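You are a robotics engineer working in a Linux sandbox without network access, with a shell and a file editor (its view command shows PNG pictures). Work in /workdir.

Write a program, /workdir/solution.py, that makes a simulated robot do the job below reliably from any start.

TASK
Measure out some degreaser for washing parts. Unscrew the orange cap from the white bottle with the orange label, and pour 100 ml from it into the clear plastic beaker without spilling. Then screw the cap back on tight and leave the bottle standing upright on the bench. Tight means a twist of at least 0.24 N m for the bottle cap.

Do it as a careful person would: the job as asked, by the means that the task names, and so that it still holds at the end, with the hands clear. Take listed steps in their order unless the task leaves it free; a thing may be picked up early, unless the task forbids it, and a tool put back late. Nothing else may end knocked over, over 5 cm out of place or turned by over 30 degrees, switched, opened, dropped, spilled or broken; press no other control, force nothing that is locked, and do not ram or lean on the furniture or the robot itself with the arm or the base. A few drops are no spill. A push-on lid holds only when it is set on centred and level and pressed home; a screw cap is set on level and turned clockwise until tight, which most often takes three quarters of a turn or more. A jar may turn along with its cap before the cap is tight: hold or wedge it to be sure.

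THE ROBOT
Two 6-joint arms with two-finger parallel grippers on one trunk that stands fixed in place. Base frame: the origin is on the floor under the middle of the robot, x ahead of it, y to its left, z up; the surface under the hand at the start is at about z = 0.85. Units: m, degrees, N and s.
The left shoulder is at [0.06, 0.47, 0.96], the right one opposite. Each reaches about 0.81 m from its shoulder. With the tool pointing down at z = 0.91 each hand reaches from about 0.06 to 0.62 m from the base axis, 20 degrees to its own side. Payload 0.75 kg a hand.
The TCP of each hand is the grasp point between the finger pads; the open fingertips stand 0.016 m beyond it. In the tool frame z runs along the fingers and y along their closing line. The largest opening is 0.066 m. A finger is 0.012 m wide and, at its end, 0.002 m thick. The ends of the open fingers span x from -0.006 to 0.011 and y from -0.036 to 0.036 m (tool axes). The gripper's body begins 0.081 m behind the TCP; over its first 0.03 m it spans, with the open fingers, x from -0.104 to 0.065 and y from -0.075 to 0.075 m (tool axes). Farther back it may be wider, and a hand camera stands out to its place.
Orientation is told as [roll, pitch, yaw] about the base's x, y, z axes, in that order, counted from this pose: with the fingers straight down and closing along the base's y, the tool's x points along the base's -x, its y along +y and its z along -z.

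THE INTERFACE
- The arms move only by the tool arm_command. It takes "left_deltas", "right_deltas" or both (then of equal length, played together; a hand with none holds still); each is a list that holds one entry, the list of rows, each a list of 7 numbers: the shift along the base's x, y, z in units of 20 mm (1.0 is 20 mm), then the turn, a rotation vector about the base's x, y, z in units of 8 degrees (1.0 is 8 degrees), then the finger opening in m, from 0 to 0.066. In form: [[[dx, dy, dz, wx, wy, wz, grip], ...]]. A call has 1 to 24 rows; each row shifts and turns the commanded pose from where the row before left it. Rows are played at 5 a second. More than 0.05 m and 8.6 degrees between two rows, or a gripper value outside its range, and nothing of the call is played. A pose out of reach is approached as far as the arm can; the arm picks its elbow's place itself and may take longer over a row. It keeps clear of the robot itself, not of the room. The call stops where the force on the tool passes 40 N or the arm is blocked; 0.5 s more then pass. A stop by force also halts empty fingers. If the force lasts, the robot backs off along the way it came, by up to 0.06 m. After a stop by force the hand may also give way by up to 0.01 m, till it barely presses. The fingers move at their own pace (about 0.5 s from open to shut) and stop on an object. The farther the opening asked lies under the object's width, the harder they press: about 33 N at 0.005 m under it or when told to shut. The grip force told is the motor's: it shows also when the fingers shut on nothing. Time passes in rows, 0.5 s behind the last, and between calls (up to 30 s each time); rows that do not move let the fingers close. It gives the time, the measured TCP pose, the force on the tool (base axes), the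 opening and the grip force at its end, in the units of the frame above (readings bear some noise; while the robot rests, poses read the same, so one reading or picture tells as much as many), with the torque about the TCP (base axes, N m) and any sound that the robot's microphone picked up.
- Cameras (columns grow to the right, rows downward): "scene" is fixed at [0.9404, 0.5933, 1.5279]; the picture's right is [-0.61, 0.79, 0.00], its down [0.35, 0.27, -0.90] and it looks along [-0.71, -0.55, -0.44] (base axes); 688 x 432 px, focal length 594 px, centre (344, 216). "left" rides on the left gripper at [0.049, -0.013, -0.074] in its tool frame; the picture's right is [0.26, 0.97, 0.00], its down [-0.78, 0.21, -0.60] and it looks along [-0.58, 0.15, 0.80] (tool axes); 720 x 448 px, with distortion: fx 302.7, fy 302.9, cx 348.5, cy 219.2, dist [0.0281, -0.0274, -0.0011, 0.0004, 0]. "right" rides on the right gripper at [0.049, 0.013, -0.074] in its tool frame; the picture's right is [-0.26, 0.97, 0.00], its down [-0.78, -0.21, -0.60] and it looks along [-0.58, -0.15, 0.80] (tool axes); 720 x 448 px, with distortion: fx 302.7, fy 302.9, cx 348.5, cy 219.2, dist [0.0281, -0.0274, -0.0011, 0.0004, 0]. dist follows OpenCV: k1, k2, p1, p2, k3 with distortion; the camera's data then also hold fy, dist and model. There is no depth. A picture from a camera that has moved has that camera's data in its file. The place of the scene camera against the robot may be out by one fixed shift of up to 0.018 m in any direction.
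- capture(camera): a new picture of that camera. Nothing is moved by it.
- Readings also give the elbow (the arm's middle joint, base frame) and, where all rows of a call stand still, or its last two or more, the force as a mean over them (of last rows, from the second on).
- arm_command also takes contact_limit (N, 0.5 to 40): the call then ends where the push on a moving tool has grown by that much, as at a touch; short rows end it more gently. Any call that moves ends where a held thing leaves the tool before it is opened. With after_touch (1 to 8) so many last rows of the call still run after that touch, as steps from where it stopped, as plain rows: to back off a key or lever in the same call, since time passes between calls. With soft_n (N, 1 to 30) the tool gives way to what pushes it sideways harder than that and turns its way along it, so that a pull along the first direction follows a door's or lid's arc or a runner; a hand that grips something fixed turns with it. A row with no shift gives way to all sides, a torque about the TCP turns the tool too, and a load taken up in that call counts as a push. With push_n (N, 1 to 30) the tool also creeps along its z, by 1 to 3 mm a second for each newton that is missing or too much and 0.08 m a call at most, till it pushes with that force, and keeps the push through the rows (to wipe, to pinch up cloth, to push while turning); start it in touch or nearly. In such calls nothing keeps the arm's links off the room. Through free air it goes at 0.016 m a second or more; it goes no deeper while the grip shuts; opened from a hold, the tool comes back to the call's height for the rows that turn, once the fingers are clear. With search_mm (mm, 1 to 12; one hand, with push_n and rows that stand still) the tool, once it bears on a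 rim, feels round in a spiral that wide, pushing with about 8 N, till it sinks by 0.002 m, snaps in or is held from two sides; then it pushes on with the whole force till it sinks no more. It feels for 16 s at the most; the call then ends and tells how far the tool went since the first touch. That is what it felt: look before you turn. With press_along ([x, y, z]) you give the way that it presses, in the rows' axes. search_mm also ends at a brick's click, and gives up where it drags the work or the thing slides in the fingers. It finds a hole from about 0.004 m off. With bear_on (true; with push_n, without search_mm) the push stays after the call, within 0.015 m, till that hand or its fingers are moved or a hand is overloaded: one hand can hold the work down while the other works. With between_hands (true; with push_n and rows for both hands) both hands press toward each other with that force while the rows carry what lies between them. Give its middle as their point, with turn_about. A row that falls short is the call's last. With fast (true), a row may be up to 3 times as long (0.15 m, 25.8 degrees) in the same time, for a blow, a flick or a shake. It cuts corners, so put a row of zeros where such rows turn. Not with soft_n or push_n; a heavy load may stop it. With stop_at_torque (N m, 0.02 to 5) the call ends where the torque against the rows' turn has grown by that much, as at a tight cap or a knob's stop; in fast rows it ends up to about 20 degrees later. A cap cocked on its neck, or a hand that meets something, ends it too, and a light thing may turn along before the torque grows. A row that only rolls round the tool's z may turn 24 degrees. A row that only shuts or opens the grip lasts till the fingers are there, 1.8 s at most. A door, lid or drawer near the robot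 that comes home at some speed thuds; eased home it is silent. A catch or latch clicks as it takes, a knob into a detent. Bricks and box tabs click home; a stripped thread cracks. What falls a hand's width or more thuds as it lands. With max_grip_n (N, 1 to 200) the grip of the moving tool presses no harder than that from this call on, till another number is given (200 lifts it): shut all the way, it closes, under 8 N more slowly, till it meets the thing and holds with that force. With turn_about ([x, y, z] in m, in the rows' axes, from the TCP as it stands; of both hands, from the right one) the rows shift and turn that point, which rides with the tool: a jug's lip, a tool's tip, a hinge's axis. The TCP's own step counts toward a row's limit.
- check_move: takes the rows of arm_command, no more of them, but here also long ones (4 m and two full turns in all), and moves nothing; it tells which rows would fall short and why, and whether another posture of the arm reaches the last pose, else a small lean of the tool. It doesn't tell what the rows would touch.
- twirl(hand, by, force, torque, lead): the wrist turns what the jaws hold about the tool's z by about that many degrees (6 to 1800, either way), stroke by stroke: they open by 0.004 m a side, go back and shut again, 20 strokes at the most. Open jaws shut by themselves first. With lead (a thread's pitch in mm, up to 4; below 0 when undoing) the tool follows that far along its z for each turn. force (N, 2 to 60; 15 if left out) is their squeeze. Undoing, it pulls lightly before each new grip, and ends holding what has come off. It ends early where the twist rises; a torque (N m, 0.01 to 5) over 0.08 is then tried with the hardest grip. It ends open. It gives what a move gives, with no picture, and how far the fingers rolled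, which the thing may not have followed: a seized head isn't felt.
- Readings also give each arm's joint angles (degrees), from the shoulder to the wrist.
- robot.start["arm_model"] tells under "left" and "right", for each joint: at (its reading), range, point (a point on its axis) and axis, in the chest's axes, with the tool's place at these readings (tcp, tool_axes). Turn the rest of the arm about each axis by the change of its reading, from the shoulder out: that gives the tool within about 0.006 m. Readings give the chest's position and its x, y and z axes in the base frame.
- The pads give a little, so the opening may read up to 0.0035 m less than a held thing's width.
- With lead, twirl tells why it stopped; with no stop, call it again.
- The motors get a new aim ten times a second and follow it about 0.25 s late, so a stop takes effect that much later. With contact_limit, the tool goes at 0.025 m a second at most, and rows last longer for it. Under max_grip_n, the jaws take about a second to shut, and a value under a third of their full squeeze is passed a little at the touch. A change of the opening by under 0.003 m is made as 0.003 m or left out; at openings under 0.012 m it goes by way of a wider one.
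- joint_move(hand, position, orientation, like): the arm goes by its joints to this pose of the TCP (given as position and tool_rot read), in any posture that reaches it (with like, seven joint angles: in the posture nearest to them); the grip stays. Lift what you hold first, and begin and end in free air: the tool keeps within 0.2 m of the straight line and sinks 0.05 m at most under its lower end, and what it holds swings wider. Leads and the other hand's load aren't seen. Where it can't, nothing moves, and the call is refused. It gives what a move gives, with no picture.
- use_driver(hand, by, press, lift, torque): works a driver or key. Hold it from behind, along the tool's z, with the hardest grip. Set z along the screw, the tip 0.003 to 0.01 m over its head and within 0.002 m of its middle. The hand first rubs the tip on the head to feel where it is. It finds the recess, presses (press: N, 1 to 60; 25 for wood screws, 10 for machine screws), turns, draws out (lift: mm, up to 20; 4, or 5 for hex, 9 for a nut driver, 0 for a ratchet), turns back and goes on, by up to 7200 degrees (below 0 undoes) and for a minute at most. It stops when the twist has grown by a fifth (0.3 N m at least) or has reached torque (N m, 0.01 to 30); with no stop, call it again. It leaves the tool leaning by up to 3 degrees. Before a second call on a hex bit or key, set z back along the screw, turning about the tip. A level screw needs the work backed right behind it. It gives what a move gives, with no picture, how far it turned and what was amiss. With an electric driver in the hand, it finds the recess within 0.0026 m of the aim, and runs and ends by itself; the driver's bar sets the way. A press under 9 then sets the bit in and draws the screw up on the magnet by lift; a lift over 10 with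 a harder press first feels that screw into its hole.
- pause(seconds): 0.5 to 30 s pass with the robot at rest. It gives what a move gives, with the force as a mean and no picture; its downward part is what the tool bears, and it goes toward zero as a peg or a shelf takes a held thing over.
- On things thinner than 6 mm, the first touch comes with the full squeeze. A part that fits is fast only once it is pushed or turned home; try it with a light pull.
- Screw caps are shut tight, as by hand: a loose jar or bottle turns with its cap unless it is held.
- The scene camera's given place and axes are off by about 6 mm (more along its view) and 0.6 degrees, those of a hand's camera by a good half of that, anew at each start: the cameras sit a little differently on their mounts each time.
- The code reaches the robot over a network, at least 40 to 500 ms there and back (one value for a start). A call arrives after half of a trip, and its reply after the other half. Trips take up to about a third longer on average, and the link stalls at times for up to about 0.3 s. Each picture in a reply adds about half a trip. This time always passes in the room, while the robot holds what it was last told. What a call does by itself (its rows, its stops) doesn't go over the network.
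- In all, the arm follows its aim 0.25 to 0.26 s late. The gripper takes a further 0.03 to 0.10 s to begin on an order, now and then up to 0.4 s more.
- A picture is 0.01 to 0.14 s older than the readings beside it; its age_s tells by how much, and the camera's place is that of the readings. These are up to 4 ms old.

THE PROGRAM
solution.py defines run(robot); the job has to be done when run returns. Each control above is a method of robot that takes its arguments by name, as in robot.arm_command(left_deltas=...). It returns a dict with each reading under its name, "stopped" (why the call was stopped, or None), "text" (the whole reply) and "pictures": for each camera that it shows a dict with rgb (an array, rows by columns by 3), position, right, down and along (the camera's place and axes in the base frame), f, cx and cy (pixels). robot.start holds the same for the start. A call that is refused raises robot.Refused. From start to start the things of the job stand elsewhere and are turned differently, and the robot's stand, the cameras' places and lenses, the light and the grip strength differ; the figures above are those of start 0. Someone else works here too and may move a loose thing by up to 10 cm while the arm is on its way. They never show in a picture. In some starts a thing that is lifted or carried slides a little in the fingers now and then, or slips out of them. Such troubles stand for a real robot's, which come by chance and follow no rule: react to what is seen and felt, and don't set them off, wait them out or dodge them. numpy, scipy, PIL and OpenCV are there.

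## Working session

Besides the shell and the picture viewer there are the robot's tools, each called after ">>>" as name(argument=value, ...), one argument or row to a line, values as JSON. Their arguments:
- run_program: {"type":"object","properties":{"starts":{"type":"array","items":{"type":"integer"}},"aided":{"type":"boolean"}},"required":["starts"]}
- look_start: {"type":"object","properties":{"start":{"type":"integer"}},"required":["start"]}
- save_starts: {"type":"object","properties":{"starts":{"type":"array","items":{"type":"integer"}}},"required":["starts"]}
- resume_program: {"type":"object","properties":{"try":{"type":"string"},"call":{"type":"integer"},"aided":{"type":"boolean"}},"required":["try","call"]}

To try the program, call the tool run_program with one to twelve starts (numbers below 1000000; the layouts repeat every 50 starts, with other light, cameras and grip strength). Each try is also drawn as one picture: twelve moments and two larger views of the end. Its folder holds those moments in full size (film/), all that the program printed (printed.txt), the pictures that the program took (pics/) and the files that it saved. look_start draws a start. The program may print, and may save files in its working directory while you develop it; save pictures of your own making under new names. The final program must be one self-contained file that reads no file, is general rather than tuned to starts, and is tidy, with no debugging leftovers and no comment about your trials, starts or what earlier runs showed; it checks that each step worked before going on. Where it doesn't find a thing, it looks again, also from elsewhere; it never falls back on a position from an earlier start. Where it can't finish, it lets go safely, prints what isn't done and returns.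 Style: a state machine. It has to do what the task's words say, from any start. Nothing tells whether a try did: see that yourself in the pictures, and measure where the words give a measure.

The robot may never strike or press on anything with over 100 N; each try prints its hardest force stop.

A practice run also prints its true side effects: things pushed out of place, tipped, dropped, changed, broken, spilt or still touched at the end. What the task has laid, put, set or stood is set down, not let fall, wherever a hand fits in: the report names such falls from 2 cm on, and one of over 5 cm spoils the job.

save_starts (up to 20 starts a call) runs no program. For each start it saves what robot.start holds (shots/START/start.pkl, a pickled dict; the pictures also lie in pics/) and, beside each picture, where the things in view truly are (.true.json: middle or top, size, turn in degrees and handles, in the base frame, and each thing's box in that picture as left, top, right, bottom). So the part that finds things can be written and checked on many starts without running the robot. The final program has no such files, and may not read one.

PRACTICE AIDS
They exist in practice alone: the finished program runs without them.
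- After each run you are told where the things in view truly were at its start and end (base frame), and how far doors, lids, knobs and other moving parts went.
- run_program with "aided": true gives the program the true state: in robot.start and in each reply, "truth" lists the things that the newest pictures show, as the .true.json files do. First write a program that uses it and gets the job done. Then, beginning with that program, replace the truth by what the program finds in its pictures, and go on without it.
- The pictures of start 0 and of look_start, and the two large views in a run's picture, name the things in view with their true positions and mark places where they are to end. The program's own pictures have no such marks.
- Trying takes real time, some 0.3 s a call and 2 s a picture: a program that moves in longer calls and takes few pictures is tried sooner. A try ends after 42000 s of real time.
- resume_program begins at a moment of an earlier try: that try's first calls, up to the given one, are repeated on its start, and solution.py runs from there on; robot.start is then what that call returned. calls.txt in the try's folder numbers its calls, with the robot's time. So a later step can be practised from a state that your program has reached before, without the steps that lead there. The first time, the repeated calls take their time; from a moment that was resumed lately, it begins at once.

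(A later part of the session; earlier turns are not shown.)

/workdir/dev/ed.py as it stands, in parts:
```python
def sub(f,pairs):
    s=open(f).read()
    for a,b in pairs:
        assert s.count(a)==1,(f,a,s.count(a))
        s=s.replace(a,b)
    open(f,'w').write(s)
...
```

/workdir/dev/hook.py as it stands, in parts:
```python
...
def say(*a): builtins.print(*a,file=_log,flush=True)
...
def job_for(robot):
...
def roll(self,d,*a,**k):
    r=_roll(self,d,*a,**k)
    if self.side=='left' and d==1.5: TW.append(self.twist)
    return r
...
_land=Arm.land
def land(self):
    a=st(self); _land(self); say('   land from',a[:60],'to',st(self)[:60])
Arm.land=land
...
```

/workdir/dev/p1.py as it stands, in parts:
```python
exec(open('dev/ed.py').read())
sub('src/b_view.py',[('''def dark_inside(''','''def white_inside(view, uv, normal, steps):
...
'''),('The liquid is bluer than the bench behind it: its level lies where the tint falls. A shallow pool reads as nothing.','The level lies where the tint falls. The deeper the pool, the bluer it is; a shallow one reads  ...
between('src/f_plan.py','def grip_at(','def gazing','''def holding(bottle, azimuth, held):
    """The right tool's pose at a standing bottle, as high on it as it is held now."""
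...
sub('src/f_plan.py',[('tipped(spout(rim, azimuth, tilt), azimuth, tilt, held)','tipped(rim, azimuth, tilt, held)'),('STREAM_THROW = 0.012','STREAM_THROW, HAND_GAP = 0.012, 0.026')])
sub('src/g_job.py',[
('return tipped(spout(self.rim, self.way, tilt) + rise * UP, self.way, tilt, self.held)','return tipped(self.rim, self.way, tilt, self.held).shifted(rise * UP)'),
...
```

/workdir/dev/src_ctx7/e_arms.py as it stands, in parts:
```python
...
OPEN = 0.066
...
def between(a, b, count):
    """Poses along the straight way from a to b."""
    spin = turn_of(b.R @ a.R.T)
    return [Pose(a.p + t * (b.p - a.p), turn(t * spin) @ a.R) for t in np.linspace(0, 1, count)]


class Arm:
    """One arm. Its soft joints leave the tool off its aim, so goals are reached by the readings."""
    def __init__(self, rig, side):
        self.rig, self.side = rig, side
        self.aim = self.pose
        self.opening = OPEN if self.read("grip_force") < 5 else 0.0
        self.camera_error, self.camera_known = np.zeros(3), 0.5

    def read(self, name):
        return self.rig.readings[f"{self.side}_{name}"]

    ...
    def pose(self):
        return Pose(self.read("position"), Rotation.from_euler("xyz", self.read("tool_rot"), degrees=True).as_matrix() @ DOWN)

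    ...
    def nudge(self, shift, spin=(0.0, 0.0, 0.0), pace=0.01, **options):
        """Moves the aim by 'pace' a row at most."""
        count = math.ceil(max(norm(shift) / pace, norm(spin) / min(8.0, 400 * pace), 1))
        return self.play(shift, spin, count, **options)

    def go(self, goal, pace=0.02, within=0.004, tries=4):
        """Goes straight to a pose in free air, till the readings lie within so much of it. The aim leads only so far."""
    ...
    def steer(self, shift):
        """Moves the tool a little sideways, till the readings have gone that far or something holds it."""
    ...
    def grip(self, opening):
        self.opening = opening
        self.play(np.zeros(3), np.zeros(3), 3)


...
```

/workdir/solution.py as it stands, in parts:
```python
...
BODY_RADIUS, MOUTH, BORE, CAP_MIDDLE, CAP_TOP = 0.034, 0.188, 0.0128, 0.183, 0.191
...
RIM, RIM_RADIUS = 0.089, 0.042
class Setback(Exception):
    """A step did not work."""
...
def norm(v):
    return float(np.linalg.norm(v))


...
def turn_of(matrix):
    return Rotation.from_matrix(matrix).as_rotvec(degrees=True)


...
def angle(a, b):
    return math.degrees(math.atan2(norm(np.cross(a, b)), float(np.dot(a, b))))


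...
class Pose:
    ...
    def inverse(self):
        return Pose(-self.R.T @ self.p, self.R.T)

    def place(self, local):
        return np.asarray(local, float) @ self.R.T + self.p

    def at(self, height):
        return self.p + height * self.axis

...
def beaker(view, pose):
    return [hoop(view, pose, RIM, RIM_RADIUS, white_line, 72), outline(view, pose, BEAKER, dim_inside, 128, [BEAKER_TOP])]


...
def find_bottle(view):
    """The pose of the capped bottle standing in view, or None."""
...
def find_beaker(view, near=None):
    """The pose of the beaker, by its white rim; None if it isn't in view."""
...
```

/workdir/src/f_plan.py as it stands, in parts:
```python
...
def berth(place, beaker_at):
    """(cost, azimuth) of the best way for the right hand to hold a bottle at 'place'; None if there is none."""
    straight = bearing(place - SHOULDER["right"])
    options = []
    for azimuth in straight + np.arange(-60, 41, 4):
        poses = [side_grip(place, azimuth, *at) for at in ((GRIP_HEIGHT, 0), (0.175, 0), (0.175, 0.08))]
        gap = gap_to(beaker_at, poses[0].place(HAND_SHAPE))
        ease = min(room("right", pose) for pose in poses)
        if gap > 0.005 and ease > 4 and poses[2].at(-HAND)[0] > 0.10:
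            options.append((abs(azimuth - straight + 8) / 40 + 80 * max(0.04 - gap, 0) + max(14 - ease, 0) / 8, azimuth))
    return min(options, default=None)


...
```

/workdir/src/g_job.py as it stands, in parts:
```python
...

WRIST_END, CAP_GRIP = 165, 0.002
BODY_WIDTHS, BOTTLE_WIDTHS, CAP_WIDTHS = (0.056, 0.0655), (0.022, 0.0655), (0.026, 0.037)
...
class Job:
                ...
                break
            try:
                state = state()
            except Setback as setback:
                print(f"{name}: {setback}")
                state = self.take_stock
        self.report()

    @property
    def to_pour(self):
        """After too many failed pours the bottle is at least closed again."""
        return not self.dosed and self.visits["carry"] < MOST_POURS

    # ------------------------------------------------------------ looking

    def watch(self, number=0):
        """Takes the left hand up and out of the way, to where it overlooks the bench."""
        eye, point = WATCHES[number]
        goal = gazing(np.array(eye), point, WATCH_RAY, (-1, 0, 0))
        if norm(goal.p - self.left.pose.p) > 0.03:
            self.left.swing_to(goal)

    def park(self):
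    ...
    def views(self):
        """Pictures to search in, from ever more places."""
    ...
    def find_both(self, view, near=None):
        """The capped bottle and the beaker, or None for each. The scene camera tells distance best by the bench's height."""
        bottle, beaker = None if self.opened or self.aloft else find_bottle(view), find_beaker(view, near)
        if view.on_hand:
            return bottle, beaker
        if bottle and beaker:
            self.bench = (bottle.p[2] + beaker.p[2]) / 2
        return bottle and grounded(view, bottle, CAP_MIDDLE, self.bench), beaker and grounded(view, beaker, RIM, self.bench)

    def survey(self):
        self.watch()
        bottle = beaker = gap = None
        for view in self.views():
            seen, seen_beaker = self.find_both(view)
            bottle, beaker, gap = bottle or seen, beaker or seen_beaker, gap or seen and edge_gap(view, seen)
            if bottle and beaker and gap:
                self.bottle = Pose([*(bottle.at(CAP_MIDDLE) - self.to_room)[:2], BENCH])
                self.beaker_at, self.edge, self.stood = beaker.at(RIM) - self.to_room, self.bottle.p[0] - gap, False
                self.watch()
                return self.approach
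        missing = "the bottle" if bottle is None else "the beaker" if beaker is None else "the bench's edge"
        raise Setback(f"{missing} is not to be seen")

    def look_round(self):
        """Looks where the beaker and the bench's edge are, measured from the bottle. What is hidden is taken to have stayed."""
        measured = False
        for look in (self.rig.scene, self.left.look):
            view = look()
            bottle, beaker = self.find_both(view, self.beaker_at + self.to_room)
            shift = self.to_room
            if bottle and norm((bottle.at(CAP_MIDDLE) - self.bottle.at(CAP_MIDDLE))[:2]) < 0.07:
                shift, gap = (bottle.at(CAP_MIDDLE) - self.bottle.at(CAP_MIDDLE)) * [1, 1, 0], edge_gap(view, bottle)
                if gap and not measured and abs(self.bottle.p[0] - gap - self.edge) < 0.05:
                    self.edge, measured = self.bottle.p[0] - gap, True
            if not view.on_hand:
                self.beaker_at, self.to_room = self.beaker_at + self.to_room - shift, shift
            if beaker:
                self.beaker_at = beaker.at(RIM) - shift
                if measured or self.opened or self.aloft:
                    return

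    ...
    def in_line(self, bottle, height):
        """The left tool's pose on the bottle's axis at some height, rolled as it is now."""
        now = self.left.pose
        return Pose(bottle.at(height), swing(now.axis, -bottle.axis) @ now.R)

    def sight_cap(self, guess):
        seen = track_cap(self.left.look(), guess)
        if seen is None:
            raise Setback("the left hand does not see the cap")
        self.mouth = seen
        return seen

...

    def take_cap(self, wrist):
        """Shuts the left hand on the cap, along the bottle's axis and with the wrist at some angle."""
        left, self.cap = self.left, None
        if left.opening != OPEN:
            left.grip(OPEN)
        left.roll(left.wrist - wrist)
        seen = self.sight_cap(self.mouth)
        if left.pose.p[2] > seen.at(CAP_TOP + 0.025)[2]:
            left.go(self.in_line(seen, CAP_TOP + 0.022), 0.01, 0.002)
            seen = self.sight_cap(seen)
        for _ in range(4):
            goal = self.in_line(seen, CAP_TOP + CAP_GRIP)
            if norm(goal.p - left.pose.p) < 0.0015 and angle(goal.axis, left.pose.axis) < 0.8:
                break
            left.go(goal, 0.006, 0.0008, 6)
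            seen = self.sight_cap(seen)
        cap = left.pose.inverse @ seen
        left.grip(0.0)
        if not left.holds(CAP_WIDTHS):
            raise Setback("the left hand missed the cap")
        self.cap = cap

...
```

```bash
cd /workdir; ls dev | tr '\n' ' '; grep -l RESUME dev/* | head; cat dev/which.py | cut -c1-300; cat dev/e14.py; ls runs/049_start2 | tr '\n' ' '
```

```text
calb.py calf.py calk.py camerr.py capz.py dump.py e1.py e10.py e11.py e12.py e13.py e14.py e2.py e3.py e3lib.py e4.py e5.py e6.py e7.py e8.py e9.py ed.py gap.py gap2.py hook.py jt.py lib0.py list.py lr.py lr2.py lv.py m_left0.png m_left1.png m_left2.png m_right0.png m_right1.png m_right2.png m_scene0.png m_scene1.png m_scene2.png mk.sh mock.py mont.py p1.py res.sh src_ctx4 src_ctx5 src_ctx6 src_ctx7 t.py t28.py t29.py t30.py t31.py t32.py t33.py t34.py unwrap.py util.py v.png vis.py vol.py which.py z.png z.py dev/e8.py
dev/hook.py
dev/res.sh

PLACES={0: [0.462, -0.044], 1: [0.439, 0.112], 2: [0.408, 0.056], 3: [0.497, 0.041], 4: [0.351, 0.096], 5: [0.38, 0.169], 6: [0.463, 0.0], 7: [0.476, 0.086], 8: [0.487, -0.032], 9: [0.425, 0.138], 10: [0.469, 0.051], 11: [0.469, 0.12], 12: [0.367, 0.067], 13: [0.549, 0.072], 14: [0.461, 0.126], 15: 
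def which(): return min(PLACES,key=lambda s:norm(np.subtract(PLACES[s],TRUTH['degreaser bottle']['centre'][:2])))
def dump(j):
    R=j.right; rim=j.rim.copy(); straight=bearing(rim-SHOULDER['right'])
    def g(az,h,pitch=55): return Pose(rim+(h-RIM)*UP+.042*heading(az-90),pointing(az,pitch))
    az=max(straight+np.arange(-60,61,5),key=lambda a:min(room('right',g(a,h,p)) for h,p in((.08,55),(.16,55),(.25,0))))
    def jm(p): j.rig.call('joint_move',hand='right',position=p.p.tolist(),orientation=told(p.R)); R.aim=p
    R.go(R.pose.shifted(.08*UP),.02,.02); jm(g(az,.20)); R.go(g(az,.125),.01,.004); R.look(); j.rig.scene()
    R.go(g(az,.074),.005,.003,3); R.grip(0); j.rig.scene(); log(j,'dump grip',st(R),tr())
    R.rise(.12); jm(g(az,.27,0)); d=175 if R.wrist>0 else -175
    R.roll(d,rate=8); j.rig.call('pause',seconds=2); R.grip(OPEN); j.rig.call('pause',seconds=20); j.rig.scene(); log(j,'dumped',st(R),tr())
def after_once(j,name,act,cond=lambda r:True):
    f=getattr(j,name)
    def g(*a,**k):
        r=f(*a,**k)
        if cond(r): delattr(j,name); say('INJECT after',name); act()
        return r
    g.__name__=name; setattr(j,name,g)
def run(robot):
    global GRIP_HEIGHT
    j=job_for(robot); s=which(); say('start',s)
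    if s==0: MOST_VISITS['offer']=0
    if s==6:
        GRIP_HEIGHT=.118
        def back():
            global GRIP_HEIGHT
            GRIP_HEIGHT=.09; j.held=grip_at(j.held.p[0]-.03)
        after_once(j,'carry',back)
    j.run(); j.rig.scene()
calls.txt film film.png log.txt pics printed.txt solution.py state_0.txt state_105.txt state_124.txt state_13.txt state_174.txt state_2.txt state_200.txt state_210.txt state_223.txt state_225.txt state_226.txt state_230.txt state_24.txt state_28.txt state_41.txt state_42.txt state_46.txt state_95.txt tint_125.npy tint_127.npy tint_129.npy tint_131.npy tint_133.npy tint_135.npy tint_137.npy tint_139.npy tint_141.npy tint_143.npy tint_145.npy tint_147.npy tint_149.npy tint_151.npy tint_153.npy tint_155.npy tint_157.npy tint_159.npy tint_161.npy tint_163.npy tint_165.npy tint_167.npy tint_169.npy tint_171.npy tint_173.npy tint_176.npy tint_180.npy tint_184.npy tint_188.npy tint_192.npy tint_196.npy tint_200.npy grep: dev/src_ctx4: Is a directory
grep: dev/src_ctx5: Is a directory
grep: dev/src_ctx6: Is a directory
grep: dev/src_ctx7: Is a directory
```

```bash
cd /workdir; cp -r src dev/src_ctx8; cat > /tmp/e.py <<'E'
exec(open('dev/ed.py').read())
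sub('src/f_plan.py',[('''            options.append((abs(azimuth - straight + 8) / 40 + 80 * max(0.04 - gap, 0) + max(14 - ease, 0) / 8, azimuth))
''','''            tightness = np.interp(gap, (0.005, 0.018, 0.04), (7.0, 1.8, 0.0))
            options.append((abs(azimuth - straight + 8) / 40 + tightness + max(14 - ease, 0) / 8, azimuth))
''')])
sub('src/e_arms.py',[('''        self.camera_error, self.camera_known = np.zeros(3), 0.5
''','''        self.camera_error, self.camera_known = np.zeros(3), 0.5
        self.sag = 0.006
'''),('''    def land(self):
''','''    def glide(self, goal):
        """Comes down to a pose in one sweep. The arm sets off with a jump, but then it keeps a steady height under its aim."""
        shift = np.r_[(goal.p - self.pose.p)[:2], goal.p[2] + self.sag - self.aim.p[2]]
        self.nudge(shift, turn_of(goal.R @ self.pose.R.T), 0.004)
        self.sag += 0.7 * (goal.p[2] - self.pose.p[2])

    def land(self):
''')])
sub('src/g_job.py',[('WRIST_END, CAP_GRIP = 165, 0.002','WRIST_END, CAP_GRIP, CAP_PLAY = 165, 0.001, 0.0025'),
('''        bottle, beaker = None if self.opened or self.aloft else find_bottle(view), find_beaker(view, near)
''','''        bottle, beaker = find_bottle(view) if self.unmoved else None, find_beaker(view, near)
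'''),
('''    # ------------------------------------------------------------ looking
''','''    @property
    def unmoved(self):
        """Whether the capped bottle stands as it was found. Once carried it may lean, and is no mark to measure from."""
        return not (self.opened or self.aloft or self.stood)

    # ------------------------------------------------------------ looking
'''),
('''        bottle = beaker = gap = None
        for view in self.views():
''','''        self.stood, bottle, beaker, gap = False, None, None, None
        for view in self.views():
'''),
('''self.beaker_at, self.edge, self.stood = beaker.at(RIM) - self.to_room, self.bottle.p[0] - gap, False''','''self.beaker_at, self.edge = beaker.at(RIM) - self.to_room, self.bottle.p[0] - gap'''),
('''                if measured or self.opened or self.aloft:
''','''                if measured or not self.unmoved:
'''),
])
between('src/g_job.py','    def take_cap(self, wrist):','        cap = left.pose.inverse @ seen\n','''    def close_in(self):
        """Gets the open left fingers round the cap, deep enough to keep it but short of the ring under it."""
        left, seen = self.left, self.mouth
        for tries_left in reversed(range(9)):
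            seen = self.sight_cap(seen)
            goal = self.in_line(seen, CAP_TOP + CAP_GRIP)
            miss = left.pose.inverse.place(goal.p)
            slack = 1 if tries_left > 1 else 2
            if miss[2] > 0.03 or abs(miss[2]) > slack * CAP_PLAY and miss[2] < 0.012:
                left.go(self.in_line(seen, CAP_TOP + 0.02), 0.01, 0.002)
            elif miss[2] > slack * CAP_PLAY:
                left.glide(goal)
            elif norm(miss[:2]) > 0.005 or angle(goal.axis, left.pose.axis) > slack * 1.3:
                left.go(goal, 0.006, 0.0015)
            elif norm(miss[:2]) > slack * 0.0014:
                left.steer(goal.p - left.pose.p)
            else:
                return seen
        raise Setback("the left hand does not get round the cap")

    def take_cap(self, wrist):
        """Shuts the left hand on the cap, along the bottle's axis and with the wrist at some angle."""
        left, self.cap = self.left, None
        if left.opening != OPEN:
            left.grip(OPEN)
        left.roll(left.wrist - wrist)
        seen = self.close_in()
''')
E
python /tmp/e.py
cat > dev/e15.py <<'E'

_gl=Arm.glide
def glide(self,goal):
    a=self.aim.p[2]-self.pose.p[2]; s=self.sag; h=self.pose.p[2]-goal.p[2]; _gl(self,goal)
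    say(f'   glide from h={h*1e3:.1f} lead={a*1e3:.1f} sag={s*1e3:.1f} -> {np.round((self.pose.p-goal.p)*1e3,1)}')
Arm.glide=glide
def run(robot):
    j=job_for(robot)
    def unscrew():
        for k in range(5):
            j.left.roll(j.left.wrist-(165 if k%2 else -165)); j.left.sag=.006
            try: s=j.close_in(); say('CLOSED',k,j.rig.time)
            except Setback as e: say('FAILED',k,e)
            j.left.go(j.in_line(j.mouth,CAP_TOP+.06),.015,.004); j.left.go(j.in_line(j.mouth,CAP_TOP+.04),.015,.004)
        return None
    j.unscrew=unscrew
    j.run()
E
dev/mk.sh dev/hook.py dev/e15.py; python -c "import ast;ast.parse(open('solution.py').read())"
```

```text
(no output)
```

>>> run_program(
  starts=[2,5,6,8,12,15,22,24,25,26,28,29],
  aided=true,
)

```text
start 2: the program ran to its end; ended at 332 s after 205 calls; force stops 0; side effects: degreaser is still touched; picture: runs/050_start2/film.png
truly, at the start (base frame, m): degreaser bottle middle [0.408, 0.056, 0.944], turned -26.0 degrees; wash beaker middle [0.473, -0.075, 0.895], turned -170.0 degrees; bottle cap middle [0.408, 0.056, 1.033], turned -26.0 degrees; yellow harness brake connector middle [0.599, 0.189, 0.865], turned -60.0 degrees; blue-ringed harness throttle connector middle [0.609, 0.203, 0.868], turned -80.0 degrees; green harness display connector middle [0.62, 0.201, 0.876], turned -59.0 degrees; yellow-ringed harness brake connector middle [0.607, 0.228, 0.864], turned -121.0 degrees; wiring harness middle [0.595, 0.239, 0.857], turned 163.0 degrees; harness branch middle [0.629, 0.249, 0.869]; harness branch middle [0.632, 0.244, 0.865]; harness branch middle [0.633, 0.247, 0.858]; harness cable middle [0.64, 0.218, 0.859]
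truly, at the end (base frame, m): degreaser bottle middle [0.391, 0.146, 0.955], turned 5.0 degrees; wash beaker middle [0.473, -0.075, 0.895], turned -170.0 degrees; bottle cap middle [0.39, 0.144, 1.044], turned 5.0 degrees; yellow harness brake connector middle [0.599, 0.189, 0.865], turned -60.0 degrees; green harness display connector middle [0.62, 0.201, 0.876], turned -59.0 degrees; harness main connector middle [0.644, 0.187, 0.856], turned 56.0 degrees; harness cable middle [0.64, 0.218, 0.859]; right brake handle middle [0.663, 0.105, 0.862], turned to -0.0 degrees (shut 0.0, open 22.0); brake lever lead middle [0.699, 0.058, 0.855]; right brake lever middle [0.725, 0.13, 0.865], turned -90.0 degrees; left brake lever middle [0.702, 0.052, 0.865], turned -90.0 degrees; right brake plug middle [0.718, 0.134, 0.854], turned -17.0 degrees; left brake plug middle [0.718, 0.076, 0.854], turned 26.0 degrees; right barrel adjuster middle [0.728, 0.177, 0.865], turned to 0.0 degrees (shut 0.0, open 1800.0); brake lever lead middle [0.743, 0.122, 0.855]; black motor wire middle [0.797, 0.138, 0.862]
truly, parts that move: left brake handle turns from 0 (shut) to 22 (open) degrees: -0 at the start, -0 to -0 on the way, -0 at the end; right brake handle turns from 0 (shut) to 22 (open) degrees: -0 at the start, -0 to -0 on the way, -0 at the end; right barrel adjuster turns from 0 (shut) to 1800 (open) degrees: 0 at the start, 0 to 0 on the way, 0 at the end
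45 the bottle has slid in the fingers
205 Not done: the dose is not poured (about 0 ml are in the beaker); the cap is not screwed back on tight; the bottle was not seen standing free

start 5: the program ran to its end; ended at 339 s after 218 calls; force stops 0; side effects: degreaser is still touched; picture: runs/050_start5/film.png
truly, at the start (base frame, m): degreaser bottle middle [0.38, 0.169, 0.944], turned 26.0 degrees; wash beaker middle [0.361, 0.015, 0.895], turned 126.0 degrees; bottle cap middle [0.38, 0.169, 1.033], turned 26.0 degrees; microfibre cloth middle [0.43, -0.512, 0.853], its own corners [[0.32, -0.417, 0.854], [0.335, -0.619, 0.853], [0.539, -0.607, 0.855], [0.526, -0.402, 0.856]], 100% lying open; nail brush middle [0.57, -0.37, 0.867], turned -5.0 degrees; yellow harness brake connector middle [0.599, 0.239, 0.865], turned -60.0 degrees; wiring harness middle [0.595, 0.289, 0.857], turned 163.0 degrees; yellow-ringed harness brake connector middle [0.607, 0.278, 0.864], turned -121.0 degrees; blue-ringed harness throttle connector middle [0.609, 0.253, 0.868], turned -80.0 degrees; green harness display connector middle [0.62, 0.251, 0.876], turned -59.0 degrees; sponge middle [0.53, -0.68, 0.866]; harness branch middle [0.629, 0.299, 0.869]; harness branch middle [0.632, 0.294, 0.865]; harness branch middle [0.633, 0.297, 0.858]
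truly, at the end (base frame, m): degreaser bottle middle [0.36, 0.165, 0.944], turned 31.0 degrees; wash beaker middle [0.361, 0.015, 0.895], turned 126.0 degrees; bottle cap middle [0.359, 0.165, 1.034], turned 31.0 degrees; brake lever lead middle [0.699, 0.108, 0.855]; left brake handle middle [0.683, 0.038, 0.862], turned to -0.0 degrees (shut 0.0, open 22.0); motor signal cable middle [0.795, 0.098, 0.858]
truly, parts that move: right brake handle turns from 0 (shut) to 22 (open) degrees: -0 at the start, -0 to -0 on the way, -0 at the end; left brake handle turns from 0 (shut) to 22 (open) degrees: -0 at the start, -0 to -0 on the way, -0 at the end
218 Not done: the dose is not poured (about 0 ml are in the beaker); the cap is not screwed back on tight; the bottle was not seen standing free

start 6: the program ran to its end; ended at 438 s after 241 calls; force stops 0; side effects: degreaser is still touched; picture: runs/050_start6/film.png
truly, at the start (base frame, m): degreaser bottle middle [0.463, 0.0, 0.944], turned 153.0 degrees; wash beaker middle [0.361, -0.236, 0.895], turned -129.0 degrees; bottle cap middle [0.463, 0.0, 1.033], turned 153.0 degrees; lock ring middle [0.55, -0.33, 0.9], turned -90.0 degrees; yellow harness brake connector middle [0.549, 0.189, 0.865], turned -60.0 degrees; blue-ringed harness throttle connector middle [0.559, 0.203, 0.868], turned -80.0 degrees; green harness display connector middle [0.57, 0.201, 0.876], turned -59.0 degrees; yellow-ringed harness brake connector middle [0.557, 0.228, 0.864], turned -121.0 degrees; wiring harness middle [0.545, 0.239, 0.857], turned 163.0 degrees; nail brush middle [0.52, -0.42, 0.867], turned -5.0 degrees; harness branch middle [0.579, 0.249, 0.869]; harness branch middle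 [0.582, 0.244, 0.865]; harness main connector middle [0.594, 0.188, 0.856], turned 56.0 degrees; right brake handle middle [0.613, 0.106, 0.862], turned to -0.0 degrees (shut 0.0, open 22.0); harness cable middle [0.59, 0.219, 0.859]; harness branch middle [0.583, 0.247, 0.858]
truly, at the end (base frame, m): degreaser bottle middle [0.332, 0.124, 0.944], turned -178.0 degrees; wash beaker middle [0.361, -0.236, 0.895], turned -129.0 degrees; bottle cap middle [0.332, 0.124, 1.034], turned -177.0 degrees; right brake handle middle [0.613, 0.106, 0.862], turned to -0.0 degrees (shut 0.0, open 22.0); brake lever lead middle [0.649, 0.058, 0.855]; left brake lever middle [0.652, 0.052, 0.865], turned -90.0 degrees; right brake lever middle [0.675, 0.13, 0.865], turned -90.0 degrees; right brake plug middle [0.668, 0.134, 0.854], turned -17.0 degrees; right barrel adjuster middle [0.678, 0.178, 0.865], turned to 0.0 degrees (shut 0.0, open 1800.0); brake lever lead middle [0.693, 0.122, 0.855]; black motor wire middle [0.747, 0.138, 0.862]; wrapped motor power lead middle [0.737, 0.027, 0.86]; speed sensor lead middle [0.744, 0.054, 0.86]; motor signal cable middle [0.745, 0.048, 0.858]
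truly, parts that move: right brake handle turns from 0 (shut) to 22 (open) degrees: -0 at the start, -0 to -0 on the way, -0 at the end; left brake handle turns from 0 (shut) to 22 (open) degrees: -0 at the start, -0 to -0 on the way, -0 at the end; left barrel adjuster turns from 0 (shut) to 1800 (open) degrees: 0 at the start, 0 to 0 on the way, 0 at the end; right barrel adjuster turns from 0 (shut) to 1800 (open) degrees: 0 at the start, 0 to 0 on the way, 0 at the end
241 Not done: the dose is not poured (about 0 ml are in the beaker); the cap is not screwed back on tight; the bottle was not seen standing free

start 8: the program ran to its end; ended at 315 s after 243 calls; force stops 0; side effects: degreaser is still touched; picture: runs/050_start8/film.png
truly, at the start (base frame, m): degreaser bottle middle [0.487, -0.032, 0.944], turned -137.0 degrees; wash beaker middle [0.399, -0.227, 0.895], turned 59.0 degrees; bottle cap middle [0.487, -0.032, 1.033], turned -137.0 degrees; test lead plug middle [0.541, 0.516, 0.855], turned 96.0 degrees; lock ring middle [0.55, -0.38, 0.9], turned -90.0 degrees
truly, at the end (base frame, m): degreaser bottle middle [0.377, 0.141, 0.948], turned -105.0 degrees; wash beaker middle [0.399, -0.227, 0.895], turned 59.0 degrees; bottle cap middle [0.376, 0.14, 1.037], turned -105.0 degrees; yellow harness brake connector middle [0.549, 0.139, 0.865], turned -60.0 degrees; blue-ringed harness throttle connector middle [0.559, 0.153, 0.868], turned -80.0 degrees; wiring harness middle [0.545, 0.189, 0.857], turned 163.0 degrees; yellow-ringed harness brake connector middle [0.557, 0.178, 0.864], turned -121.0 degrees; green harness display connector middle [0.57, 0.151, 0.876], turned -59.0 degrees; harness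 branch middle [0.579, 0.199, 0.869]; harness branch middle [0.582, 0.194, 0.865]; harness branch middle [0.583, 0.197, 0.858]; harness cable middle [0.59, 0.168, 0.859]; harness branch middle [0.589, 0.19, 0.859]; harness main connector middle [0.594, 0.137, 0.856], turned 56.0 degrees; right brake handle middle [0.613, 0.055, 0.862], turned to -0.0 degrees (shut 0.0, open 22.0); right brake lever middle [0.675, 0.08, 0.865], turned -90.0 degrees
truly, parts that move: left brake handle turns from 0 (shut) to 22 (open) degrees: -0 at the start, -0 to -0 on the way, -0 at the end; left barrel adjuster turns from 0 (shut) to 1800 (open) degrees: 0 at the start, 0 to 0 on the way, 0 at the end; right brake handle turns from 0 (shut) to 22 (open) degrees: -0 at the start, -0 to -0 on the way, -0 at the end
46 the bottle has slid in the fingers
243 Not done: the dose is not poured (about 0 ml are in the beaker); the cap is not screwed back on tight; the bottle was not seen standing free

start 12: the program ran to its end; ended at 329 s after 235 calls; force stops 0; side effects: degreaser is still touched; picture: runs/050_start12/film.png
truly, at the start (base frame, m): degreaser bottle middle [0.367, 0.067, 0.944], turned 31.0 degrees; wash beaker middle [0.457, -0.153, 0.895], turned -164.0 degrees; bottle cap middle [0.367, 0.067, 1.033], turned 31.0 degrees; lock ring middle [0.55, -0.28, 0.9], turned -90.0 degrees; yellow harness brake connector middle [0.549, 0.239, 0.865], turned -60.0 degrees; blue-ringed harness throttle connector middle [0.559, 0.253, 0.868], turned -80.0 degrees; green harness display connector middle [0.57, 0.251, 0.876], turned -59.0 degrees; yellow-ringed harness brake connector middle [0.557, 0.278, 0.864], turned -121.0 degrees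; wiring harness middle [0.545, 0.289, 0.857], turned 163.0 degrees; right brake handle middle [0.613, 0.156, 0.862], turned to -0.0 degrees (shut 0.0, open 22.0)
truly, at the end (base frame, m): degreaser bottle middle [0.334, 0.105, 0.944], turned 36.0 degrees; wash beaker middle [0.457, -0.153, 0.895], turned -164.0 degrees; bottle cap middle [0.334, 0.105, 1.034], turned 36.0 degrees; yellow harness brake connector middle [0.549, 0.239, 0.865], turned -60.0 degrees; green harness display connector middle [0.57, 0.251, 0.876], turned -59.0 degrees; yellow-ringed harness brake connector middle [0.557, 0.278, 0.864], turned -121.0 degrees; right brake handle middle [0.613, 0.156, 0.862], turned to -0.0 degrees (shut 0.0, open 22.0); wiring harness middle [0.545, 0.289, 0.857], turned 163.0 degrees; harness main connector middle [0.594, 0.238, 0.856], turned 56.0 degrees; harness cable middle [0.59, 0.269, 0.859]; left brake handle middle [0.633, 0.038, 0.862], turned to -0.0 degrees (shut 0.0, open 22.0); harness branch middle [0.579, 0.299, 0.869]; harness branch middle [0.582, 0.294, 0.865]; harness branch middle [0.583, 0.297, 0.858]; harness branch middle [0.589, 0.29, 0.859]; brake lever lead middle [0.649, 0.108, 0.855]
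truly, parts that move: right brake handle turns from 0 (shut) to 22 (open) degrees: -0 at the start, -0 to -0 on the way, -0 at the end; left brake handle turns from 0 (shut) to 22 (open) degrees: -0 at the start, -0 to -0 on the way, -0 at the end
235 Not done: the dose is not poured (about 0 ml are in the beaker); the cap is not screwed back on tight; the bottle was not seen standing free

start 15: the program ran to its end; ended at 280 s after 213 calls; force stops 0; side effects: degreaser is still touched; picture: runs/050_start15/film.png
truly, at the start (base frame, m): degreaser bottle middle [0.458, 0.063, 0.944], turned -151.0 degrees; wash beaker middle [0.537, -0.127, 0.895], turned -110.0 degrees; bottle cap middle [0.458, 0.063, 1.033], turned -151.0 degrees; yellow harness brake connector middle [0.599, 0.189, 0.865], turned -60.0 degrees; blue-ringed harness throttle connector middle [0.609, 0.203, 0.868], turned -80.0 degrees
truly, at the end (base frame, m): degreaser bottle middle [0.384, 0.143, 0.945], turned -142.0 degrees; wash beaker middle [0.537, -0.127, 0.895], turned -110.0 degrees; bottle cap middle [0.383, 0.141, 1.034], turned -142.0 degrees; yellow harness brake connector middle [0.599, 0.189, 0.865], turned -60.0 degrees; wiring harness middle [0.595, 0.239, 0.857], turned 163.0 degrees; green harness display connector middle [0.62, 0.201, 0.876], turned -59.0 degrees; yellow-ringed harness brake connector middle [0.607, 0.228, 0.864], turned -121.0 degrees; harness branch middle [0.629, 0.249, 0.869]; harness branch middle [0.632, 0.244, 0.865]; harness main connector middle [0.644, 0.188, 0.856], turned 56.0 degrees; harness cable middle [0.64, 0.219, 0.859]; harness branch middle [0.633, 0.247, 0.858]; harness branch middle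 [0.639, 0.24, 0.859]; right brake handle middle [0.663, 0.106, 0.862], turned to -0.0 degrees (shut 0.0, open 22.0); brake lever lead middle [0.699, 0.058, 0.855]; right brake lever middle [0.725, 0.13, 0.865], turned -90.0 degrees
truly, parts that move: left brake handle turns from 0 (shut) to 22 (open) degrees: -0 at the start, -0 to -0 on the way, -0 at the end; right brake handle turns from 0 (shut) to 22 (open) degrees: -0 at the start, -0 to -0 on the way, -0 at the end
213 Not done: the dose is not poured (about 0 ml are in the beaker); the cap is not screwed back on tight; the bottle was not seen standing free

start 22: the program ran to its end; ended at 325 s after 247 calls; force stops 0; side effects: degreaser is still touched; picture: runs/050_start22/film.png
truly, at the start (base frame, m): degreaser bottle middle [0.526, 0.085, 0.944], turned 116.0 degrees; wash beaker middle [0.496, -0.203, 0.895], turned 136.0 degrees; bottle cap middle [0.526, 0.085, 1.033], turned 116.0 degrees
truly, at the end (base frame, m): degreaser bottle middle [0.443, 0.182, 0.944], turned 126.0 degrees; wash beaker middle [0.496, -0.203, 0.895], turned 136.0 degrees; bottle cap middle [0.443, 0.182, 1.033], turned 126.0 degrees; yellow harness brake connector middle [0.699, 0.189, 0.865], turned -60.0 degrees; blue-ringed harness throttle connector middle [0.709, 0.203, 0.868], turned -80.0 degrees; green harness display connector middle [0.72, 0.201, 0.876], turned -59.0 degrees; harness branch middle [0.729, 0.249, 0.869]; harness branch middle [0.732, 0.244, 0.865]; harness cable middle [0.74, 0.219, 0.859]; harness main connector middle [0.744, 0.188, 0.856], turned 56.0 degrees; right brake handle middle [0.763, 0.106, 0.862], turned to -0.0 degrees (shut 0.0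, open 22.0); brake lever lead middle [0.799, 0.058, 0.855]; right brake lever middle [0.825, 0.13, 0.865], turned -90.0 degrees; right brake plug middle [0.818, 0.134, 0.854], turned -17.0 degrees; right barrel adjuster middle [0.828, 0.178, 0.865], turned to 0.0 degrees (shut 0.0, open 1800.0); left brake lever middle [0.802, 0.052, 0.865], turned -90.0 degrees
truly, parts that move: left brake handle turns from 0 (shut) to 22 (open) degrees: -0 at the start, -0 to -0 on the way, -0 at the end; right brake handle turns from 0 (shut) to 22 (open) degrees: -0 at the start, -0 to -0 on the way, -0 at the end; right barrel adjuster turns from 0 (shut) to 1800 (open) degrees: 0 at the start, 0 to 0 on the way, 0 at the end; left barrel adjuster turns from 0 (shut) to 1800 (open) degrees: 0 at the start, 0 to 0 on the way, 0 at the end
247 Not done: the dose is not poured (about 0 ml are in the beaker); the cap is not screwed back on tight; the bottle was not seen standing free

start 24: the program ran to its end; ended at 288 s after 240 calls; force stops 0; side effects: degreaser is still touched; picture: runs/050_start24/film.png
truly, at the start (base frame, m): degreaser bottle middle [0.415, 0.135, 0.944], turned 171.0 degrees; wash beaker middle [0.341, -0.096, 0.895], turned -27.0 degrees; bottle cap middle [0.415, 0.135, 1.033], turned 171.0 degrees; yellow harness brake connector middle [0.599, 0.189, 0.865], turned -60.0 degrees; wiring harness middle [0.595, 0.239, 0.857], turned 163.0 degrees; blue-ringed harness throttle connector middle [0.609, 0.203, 0.868], turned -80.0 degrees; yellow-ringed harness brake connector middle [0.607, 0.228, 0.864], turned -121.0 degrees; green harness display connector middle [0.62, 0.201, 0.876], turned -59.0 degrees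; harness branch middle [0.629, 0.249, 0.869]
truly, at the end (base frame, m): degreaser bottle middle [0.383, 0.146, 0.945], turned -178.0 degrees; wash beaker middle [0.341, -0.096, 0.895], turned -27.0 degrees; bottle cap middle [0.384, 0.143, 1.034], turned -178.0 degrees; harness main connector middle [0.644, 0.187, 0.856], turned 56.0 degrees; harness cable middle [0.64, 0.218, 0.859]; right brake handle middle [0.663, 0.105, 0.862], turned to -0.0 degrees (shut 0.0, open 22.0); brake lever lead middle [0.699, 0.058, 0.855]; right brake lever middle [0.725, 0.13, 0.865], turned -90.0 degrees; right brake plug middle [0.718, 0.134, 0.854], turned -17.0 degrees; left brake lever middle [0.702, 0.052, 0.865], turned -90.0 degrees; left brake handle middle [0.683, -0.013, 0.862], turned to -0.0 degrees (shut 0.0, open 22.0); right barrel adjuster middle [0.728, 0.177, 0.865], turned to 0.0 degrees (shut 0.0, open 1800.0); brake lever lead middle [0.743, 0.122, 0.855]; black motor wire middle [0.797, 0.138, 0.862]; wrapped motor power lead middle [0.788, 0.027, 0.86]; speed sensor lead middle [0.794, 0.054, 0.86]
truly, parts that move: left brake handle turns from 0 (shut) to 22 (open) degrees: -0 at the start, -0 to -0 on the way, -0 at the end; right brake handle turns from 0 (shut) to 22 (open) degrees: -0 at the start, -0 to -0 on the way, -0 at the end; left barrel adjuster turns from 0 (shut) to 1800 (open) degrees: 0 at the start, 0 to 0 on the way, 0 at the end; right barrel adjuster turns from 0 (shut) to 1800 (open) degrees: 0 at the start, 0 to 0 on the way, 0 at the end
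240 Not done: the dose is not poured (about 0 ml are in the beaker); the cap is not screwed back on tight; the bottle was not seen standing free

start 25: the program ran to its end; ended at 269 s after 231 calls; force stops 0; side effects: degreaser is still touched; picture: runs/050_start25/film.png
truly, at the start (base frame, m): degreaser bottle middle [0.456, 0.132, 0.944], turned -92.0 degrees; wash beaker middle [0.457, -0.162, 0.895], turned 59.0 degrees; bottle cap middle [0.456, 0.132, 1.033], turned -92.0 degrees; yellow harness brake connector middle [0.649, 0.189, 0.865], turned -60.0 degrees
truly, at the end (base frame, m): degreaser bottle middle [0.392, 0.162, 0.944], turned -85.0 degrees; wash beaker middle [0.457, -0.162, 0.895], turned 59.0 degrees; bottle cap middle [0.392, 0.162, 1.034], turned -85.0 degrees; yellow harness brake connector middle [0.649, 0.189, 0.865], turned -60.0 degrees; blue-ringed harness throttle connector middle [0.659, 0.203, 0.868], turned -80.0 degrees; wiring harness middle [0.645, 0.239, 0.857], turned 163.0 degrees; yellow-ringed harness brake connector middle [0.657, 0.228, 0.864], turned -121.0 degrees; green harness display connector middle [0.67, 0.201, 0.876], turned -59.0 degrees; harness branch middle [0.679, 0.249, 0.869]; harness branch middle [0.682, 0.244, 0.865]; harness cable middle [0.69, 0.219, 0.859]; harness branch middle [0.683, 0.247, 0.858]; harness main connector middle [0.694, 0.188, 0.856], turned 56.0 degrees; harness branch middle [0.689, 0.24, 0.859]; right brake handle middle [0.713, 0.106, 0.862], turned to -0.0 degrees (shut 0.0, open 22.0); brake lever lead middle [0.749, 0.058, 0.855]
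truly, parts that move: left brake handle turns from 0 (shut) to 22 (open) degrees: -0 at the start, -0 to -0 on the way, -0 at the end; right brake handle turns from 0 (shut) to 22 (open) degrees: -0 at the start, -0 to -0 on the way, -0 at the end
231 Not done: the dose is not poured (about 0 ml are in the beaker); the cap is not screwed back on tight; the bottle was not seen standing free

start 26: the program ran to its end; ended at 298 s after 251 calls; force stops 0; side effects: degreaser is still touched; picture: runs/050_start26/film.png
truly, at the start (base frame, m): degreaser bottle middle [0.442, 0.093, 0.944], turned -6.0 degrees; wash beaker middle [0.577, -0.163, 0.895], turned 133.0 degrees; bottle cap middle [0.442, 0.093, 1.033], turned -6.0 degrees
truly, at the end (base frame, m): degreaser bottle middle [0.397, 0.162, 0.944], turned -1.0 degrees; wash beaker middle [0.577, -0.163, 0.895], turned 133.0 degrees; bottle cap middle [0.397, 0.162, 1.033], turned -1.0 degrees; yellow harness brake connector middle [0.649, 0.189, 0.865], turned -60.0 degrees; wiring harness middle [0.645, 0.239, 0.857], turned 163.0 degrees; yellow-ringed harness brake connector middle [0.657, 0.228, 0.864], turned -121.0 degrees; green harness display connector middle [0.67, 0.201, 0.876], turned -59.0 degrees; harness branch middle [0.679, 0.249, 0.869]; harness branch middle [0.682, 0.244, 0.865]; harness cable middle [0.69, 0.219, 0.859]; harness branch middle [0.683, 0.247, 0.858]; harness main connector middle [0.694, 0.188, 0.856], turned 56.0 degrees; harness branch middle [0.689, 0.24, 0.859]; right brake handle middle [0.713, 0.106, 0.862], turned to -0.0 degrees (shut 0.0, open 22.0); brake lever lead middle [0.749, 0.058, 0.855]; right brake lever middle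 [0.775, 0.13, 0.865], turned -90.0 degrees
truly, parts that move: right brake handle turns from 0 (shut) to 22 (open) degrees: -0 at the start, -0 to -0 on the way, -0 at the end; left brake handle turns from 0 (shut) to 22 (open) degrees: -0 at the start, -0 to -0 on the way, -0 at the end
46 the bottle has slid in the fingers
251 Not done: the dose is not poured (about 0 ml are in the beaker); the cap is not screwed back on tight; the bottle was not seen standing free

start 28: the program ran to its end; ended at 333 s after 275 calls; force stops 0; side effects: degreaser is still touched; picture: runs/050_start28/film.png
truly, at the start (base frame, m): degreaser bottle middle [0.495, 0.157, 0.944], turned -81.0 degrees; wash beaker middle [0.419, -0.214, 0.895], turned 112.0 degrees; microfibre cloth middle [0.48, -0.562, 0.853], its own corners [[0.37, -0.467, 0.854], [0.385, -0.669, 0.853], [0.589, -0.657, 0.855], [0.576, -0.452, 0.856]], 100% lying open; nail brush middle [0.62, -0.42, 0.867], turned -5.0 degrees; handlebar display middle [0.483, 0.9, 0.865], turned -90.0 degrees
truly, at the end (base frame, m): degreaser bottle middle [0.4, 0.167, 0.944], turned -77.0 degrees; wash beaker middle [0.419, -0.214, 0.895], turned 112.0 degrees; bottle cap middle [0.4, 0.167, 1.034], turned -77.0 degrees; yellow harness brake connector middle [0.649, 0.189, 0.865], turned -60.0 degrees; green harness display connector middle [0.67, 0.201, 0.876], turned -59.0 degrees; harness cable middle [0.69, 0.219, 0.859]; harness main connector middle [0.694, 0.188, 0.856], turned 56.0 degrees; right brake handle middle [0.713, 0.106, 0.862], turned to -0.0 degrees (shut 0.0, open 22.0); brake lever lead middle [0.749, 0.058, 0.855]; right brake lever middle [0.775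, 0.13, 0.865], turned -90.0 degrees; right brake plug middle [0.768, 0.134, 0.854], turned -17.0 degrees; left brake lever middle [0.752, 0.052, 0.865], turned -90.0 degrees; right barrel adjuster middle [0.778, 0.178, 0.865], turned to 0.0 degrees (shut 0.0, open 1800.0); left brake handle middle [0.733, -0.012, 0.862], turned to -0.0 degrees (shut 0.0, open 22.0); brake lever lead middle [0.793, 0.122, 0.855]; left barrel adjuster middle [0.802, 0.062, 0.865], turned to 0.0 degrees (shut 0.0, open 1800.0)
truly, parts that move: right brake handle turns from 0 (shut) to 22 (open) degrees: -0 at the start, -0 to -0 on the way, -0 at the end; left brake handle turns from 0 (shut) to 22 (open) degrees: -0 at the start, -0 to -0 on the way, -0 at the end; left barrel adjuster turns from 0 (shut) to 1800 (open) degrees: 0 at the start, 0 to 0 on the way, 0 at the end; right barrel adjuster turns from 0 (shut) to 1800 (open) degrees: 0 at the start, 0 to 0 on the way, 0 at the end
275 Not done: the dose is not poured (about 0 ml are in the beaker); the cap is not screwed back on tight; the bottle was not seen standing free

start 29: the program ran to its end; ended at 344 s after 245 calls; force stops 0; side effects: degreaser is still touched; picture: runs/050_start29/film.png
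truly, at the start (base frame, m): degreaser bottle middle [0.436, 0.18, 0.944], turned 116.0 degrees; wash beaker middle [0.441, -0.032, 0.895], turned 172.0 degrees; bottle cap middle [0.436, 0.18, 1.033], turned 116.0 degrees; microfibre cloth middle [0.48, -0.512, 0.853], its own corners [[0.37, -0.417, 0.854], [0.385, -0.619, 0.853], [0.589, -0.607, 0.855], [0.576, -0.402, 0.856]], 100% lying open; nail brush middle [0.62, -0.37, 0.867], turned -5.0 degrees
truly, at the end (base frame, m): degreaser bottle middle [0.409, 0.167, 0.944], turned 114.0 degrees; wash beaker middle [0.441, -0.032, 0.895], turned 172.0 degrees; bottle cap middle [0.409, 0.167, 1.034], turned 114.0 degrees; right brake handle middle [0.713, 0.156, 0.862], turned to -0.0 degrees (shut 0.0, open 22.0); brake lever lead middle [0.749, 0.108, 0.855]; left brake handle middle [0.733, 0.038, 0.862], turned to -0.0 degrees (shut 0.0, open 22.0); left brake lever middle [0.752, 0.102, 0.865], turned -90.0 degrees; right brake lever middle [0.775, 0.18, 0.865], turned -90.0 degrees; wrapped motor power lead middle [0.837, 0.077, 0.86]; motor signal cable middle [0.845, 0.098, 0.858]
truly, parts that move: right brake handle turns from 0 (shut) to 22 (open) degrees: -0 at the start, -0 to -0 on the way, -0 at the end; left brake handle turns from 0 (shut) to 22 (open) degrees: -0 at the start, -0 to -0 on the way, -0 at the end; left barrel adjuster turns from 0 (shut) to 1800 (open) degrees: 0 at the start, 0 to 0 on the way, 0 at the end
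245 Not done: the dose is not poured (about 0 ml are in the beaker); the cap is not screwed back on tight; the bottle was not seen standing free
```

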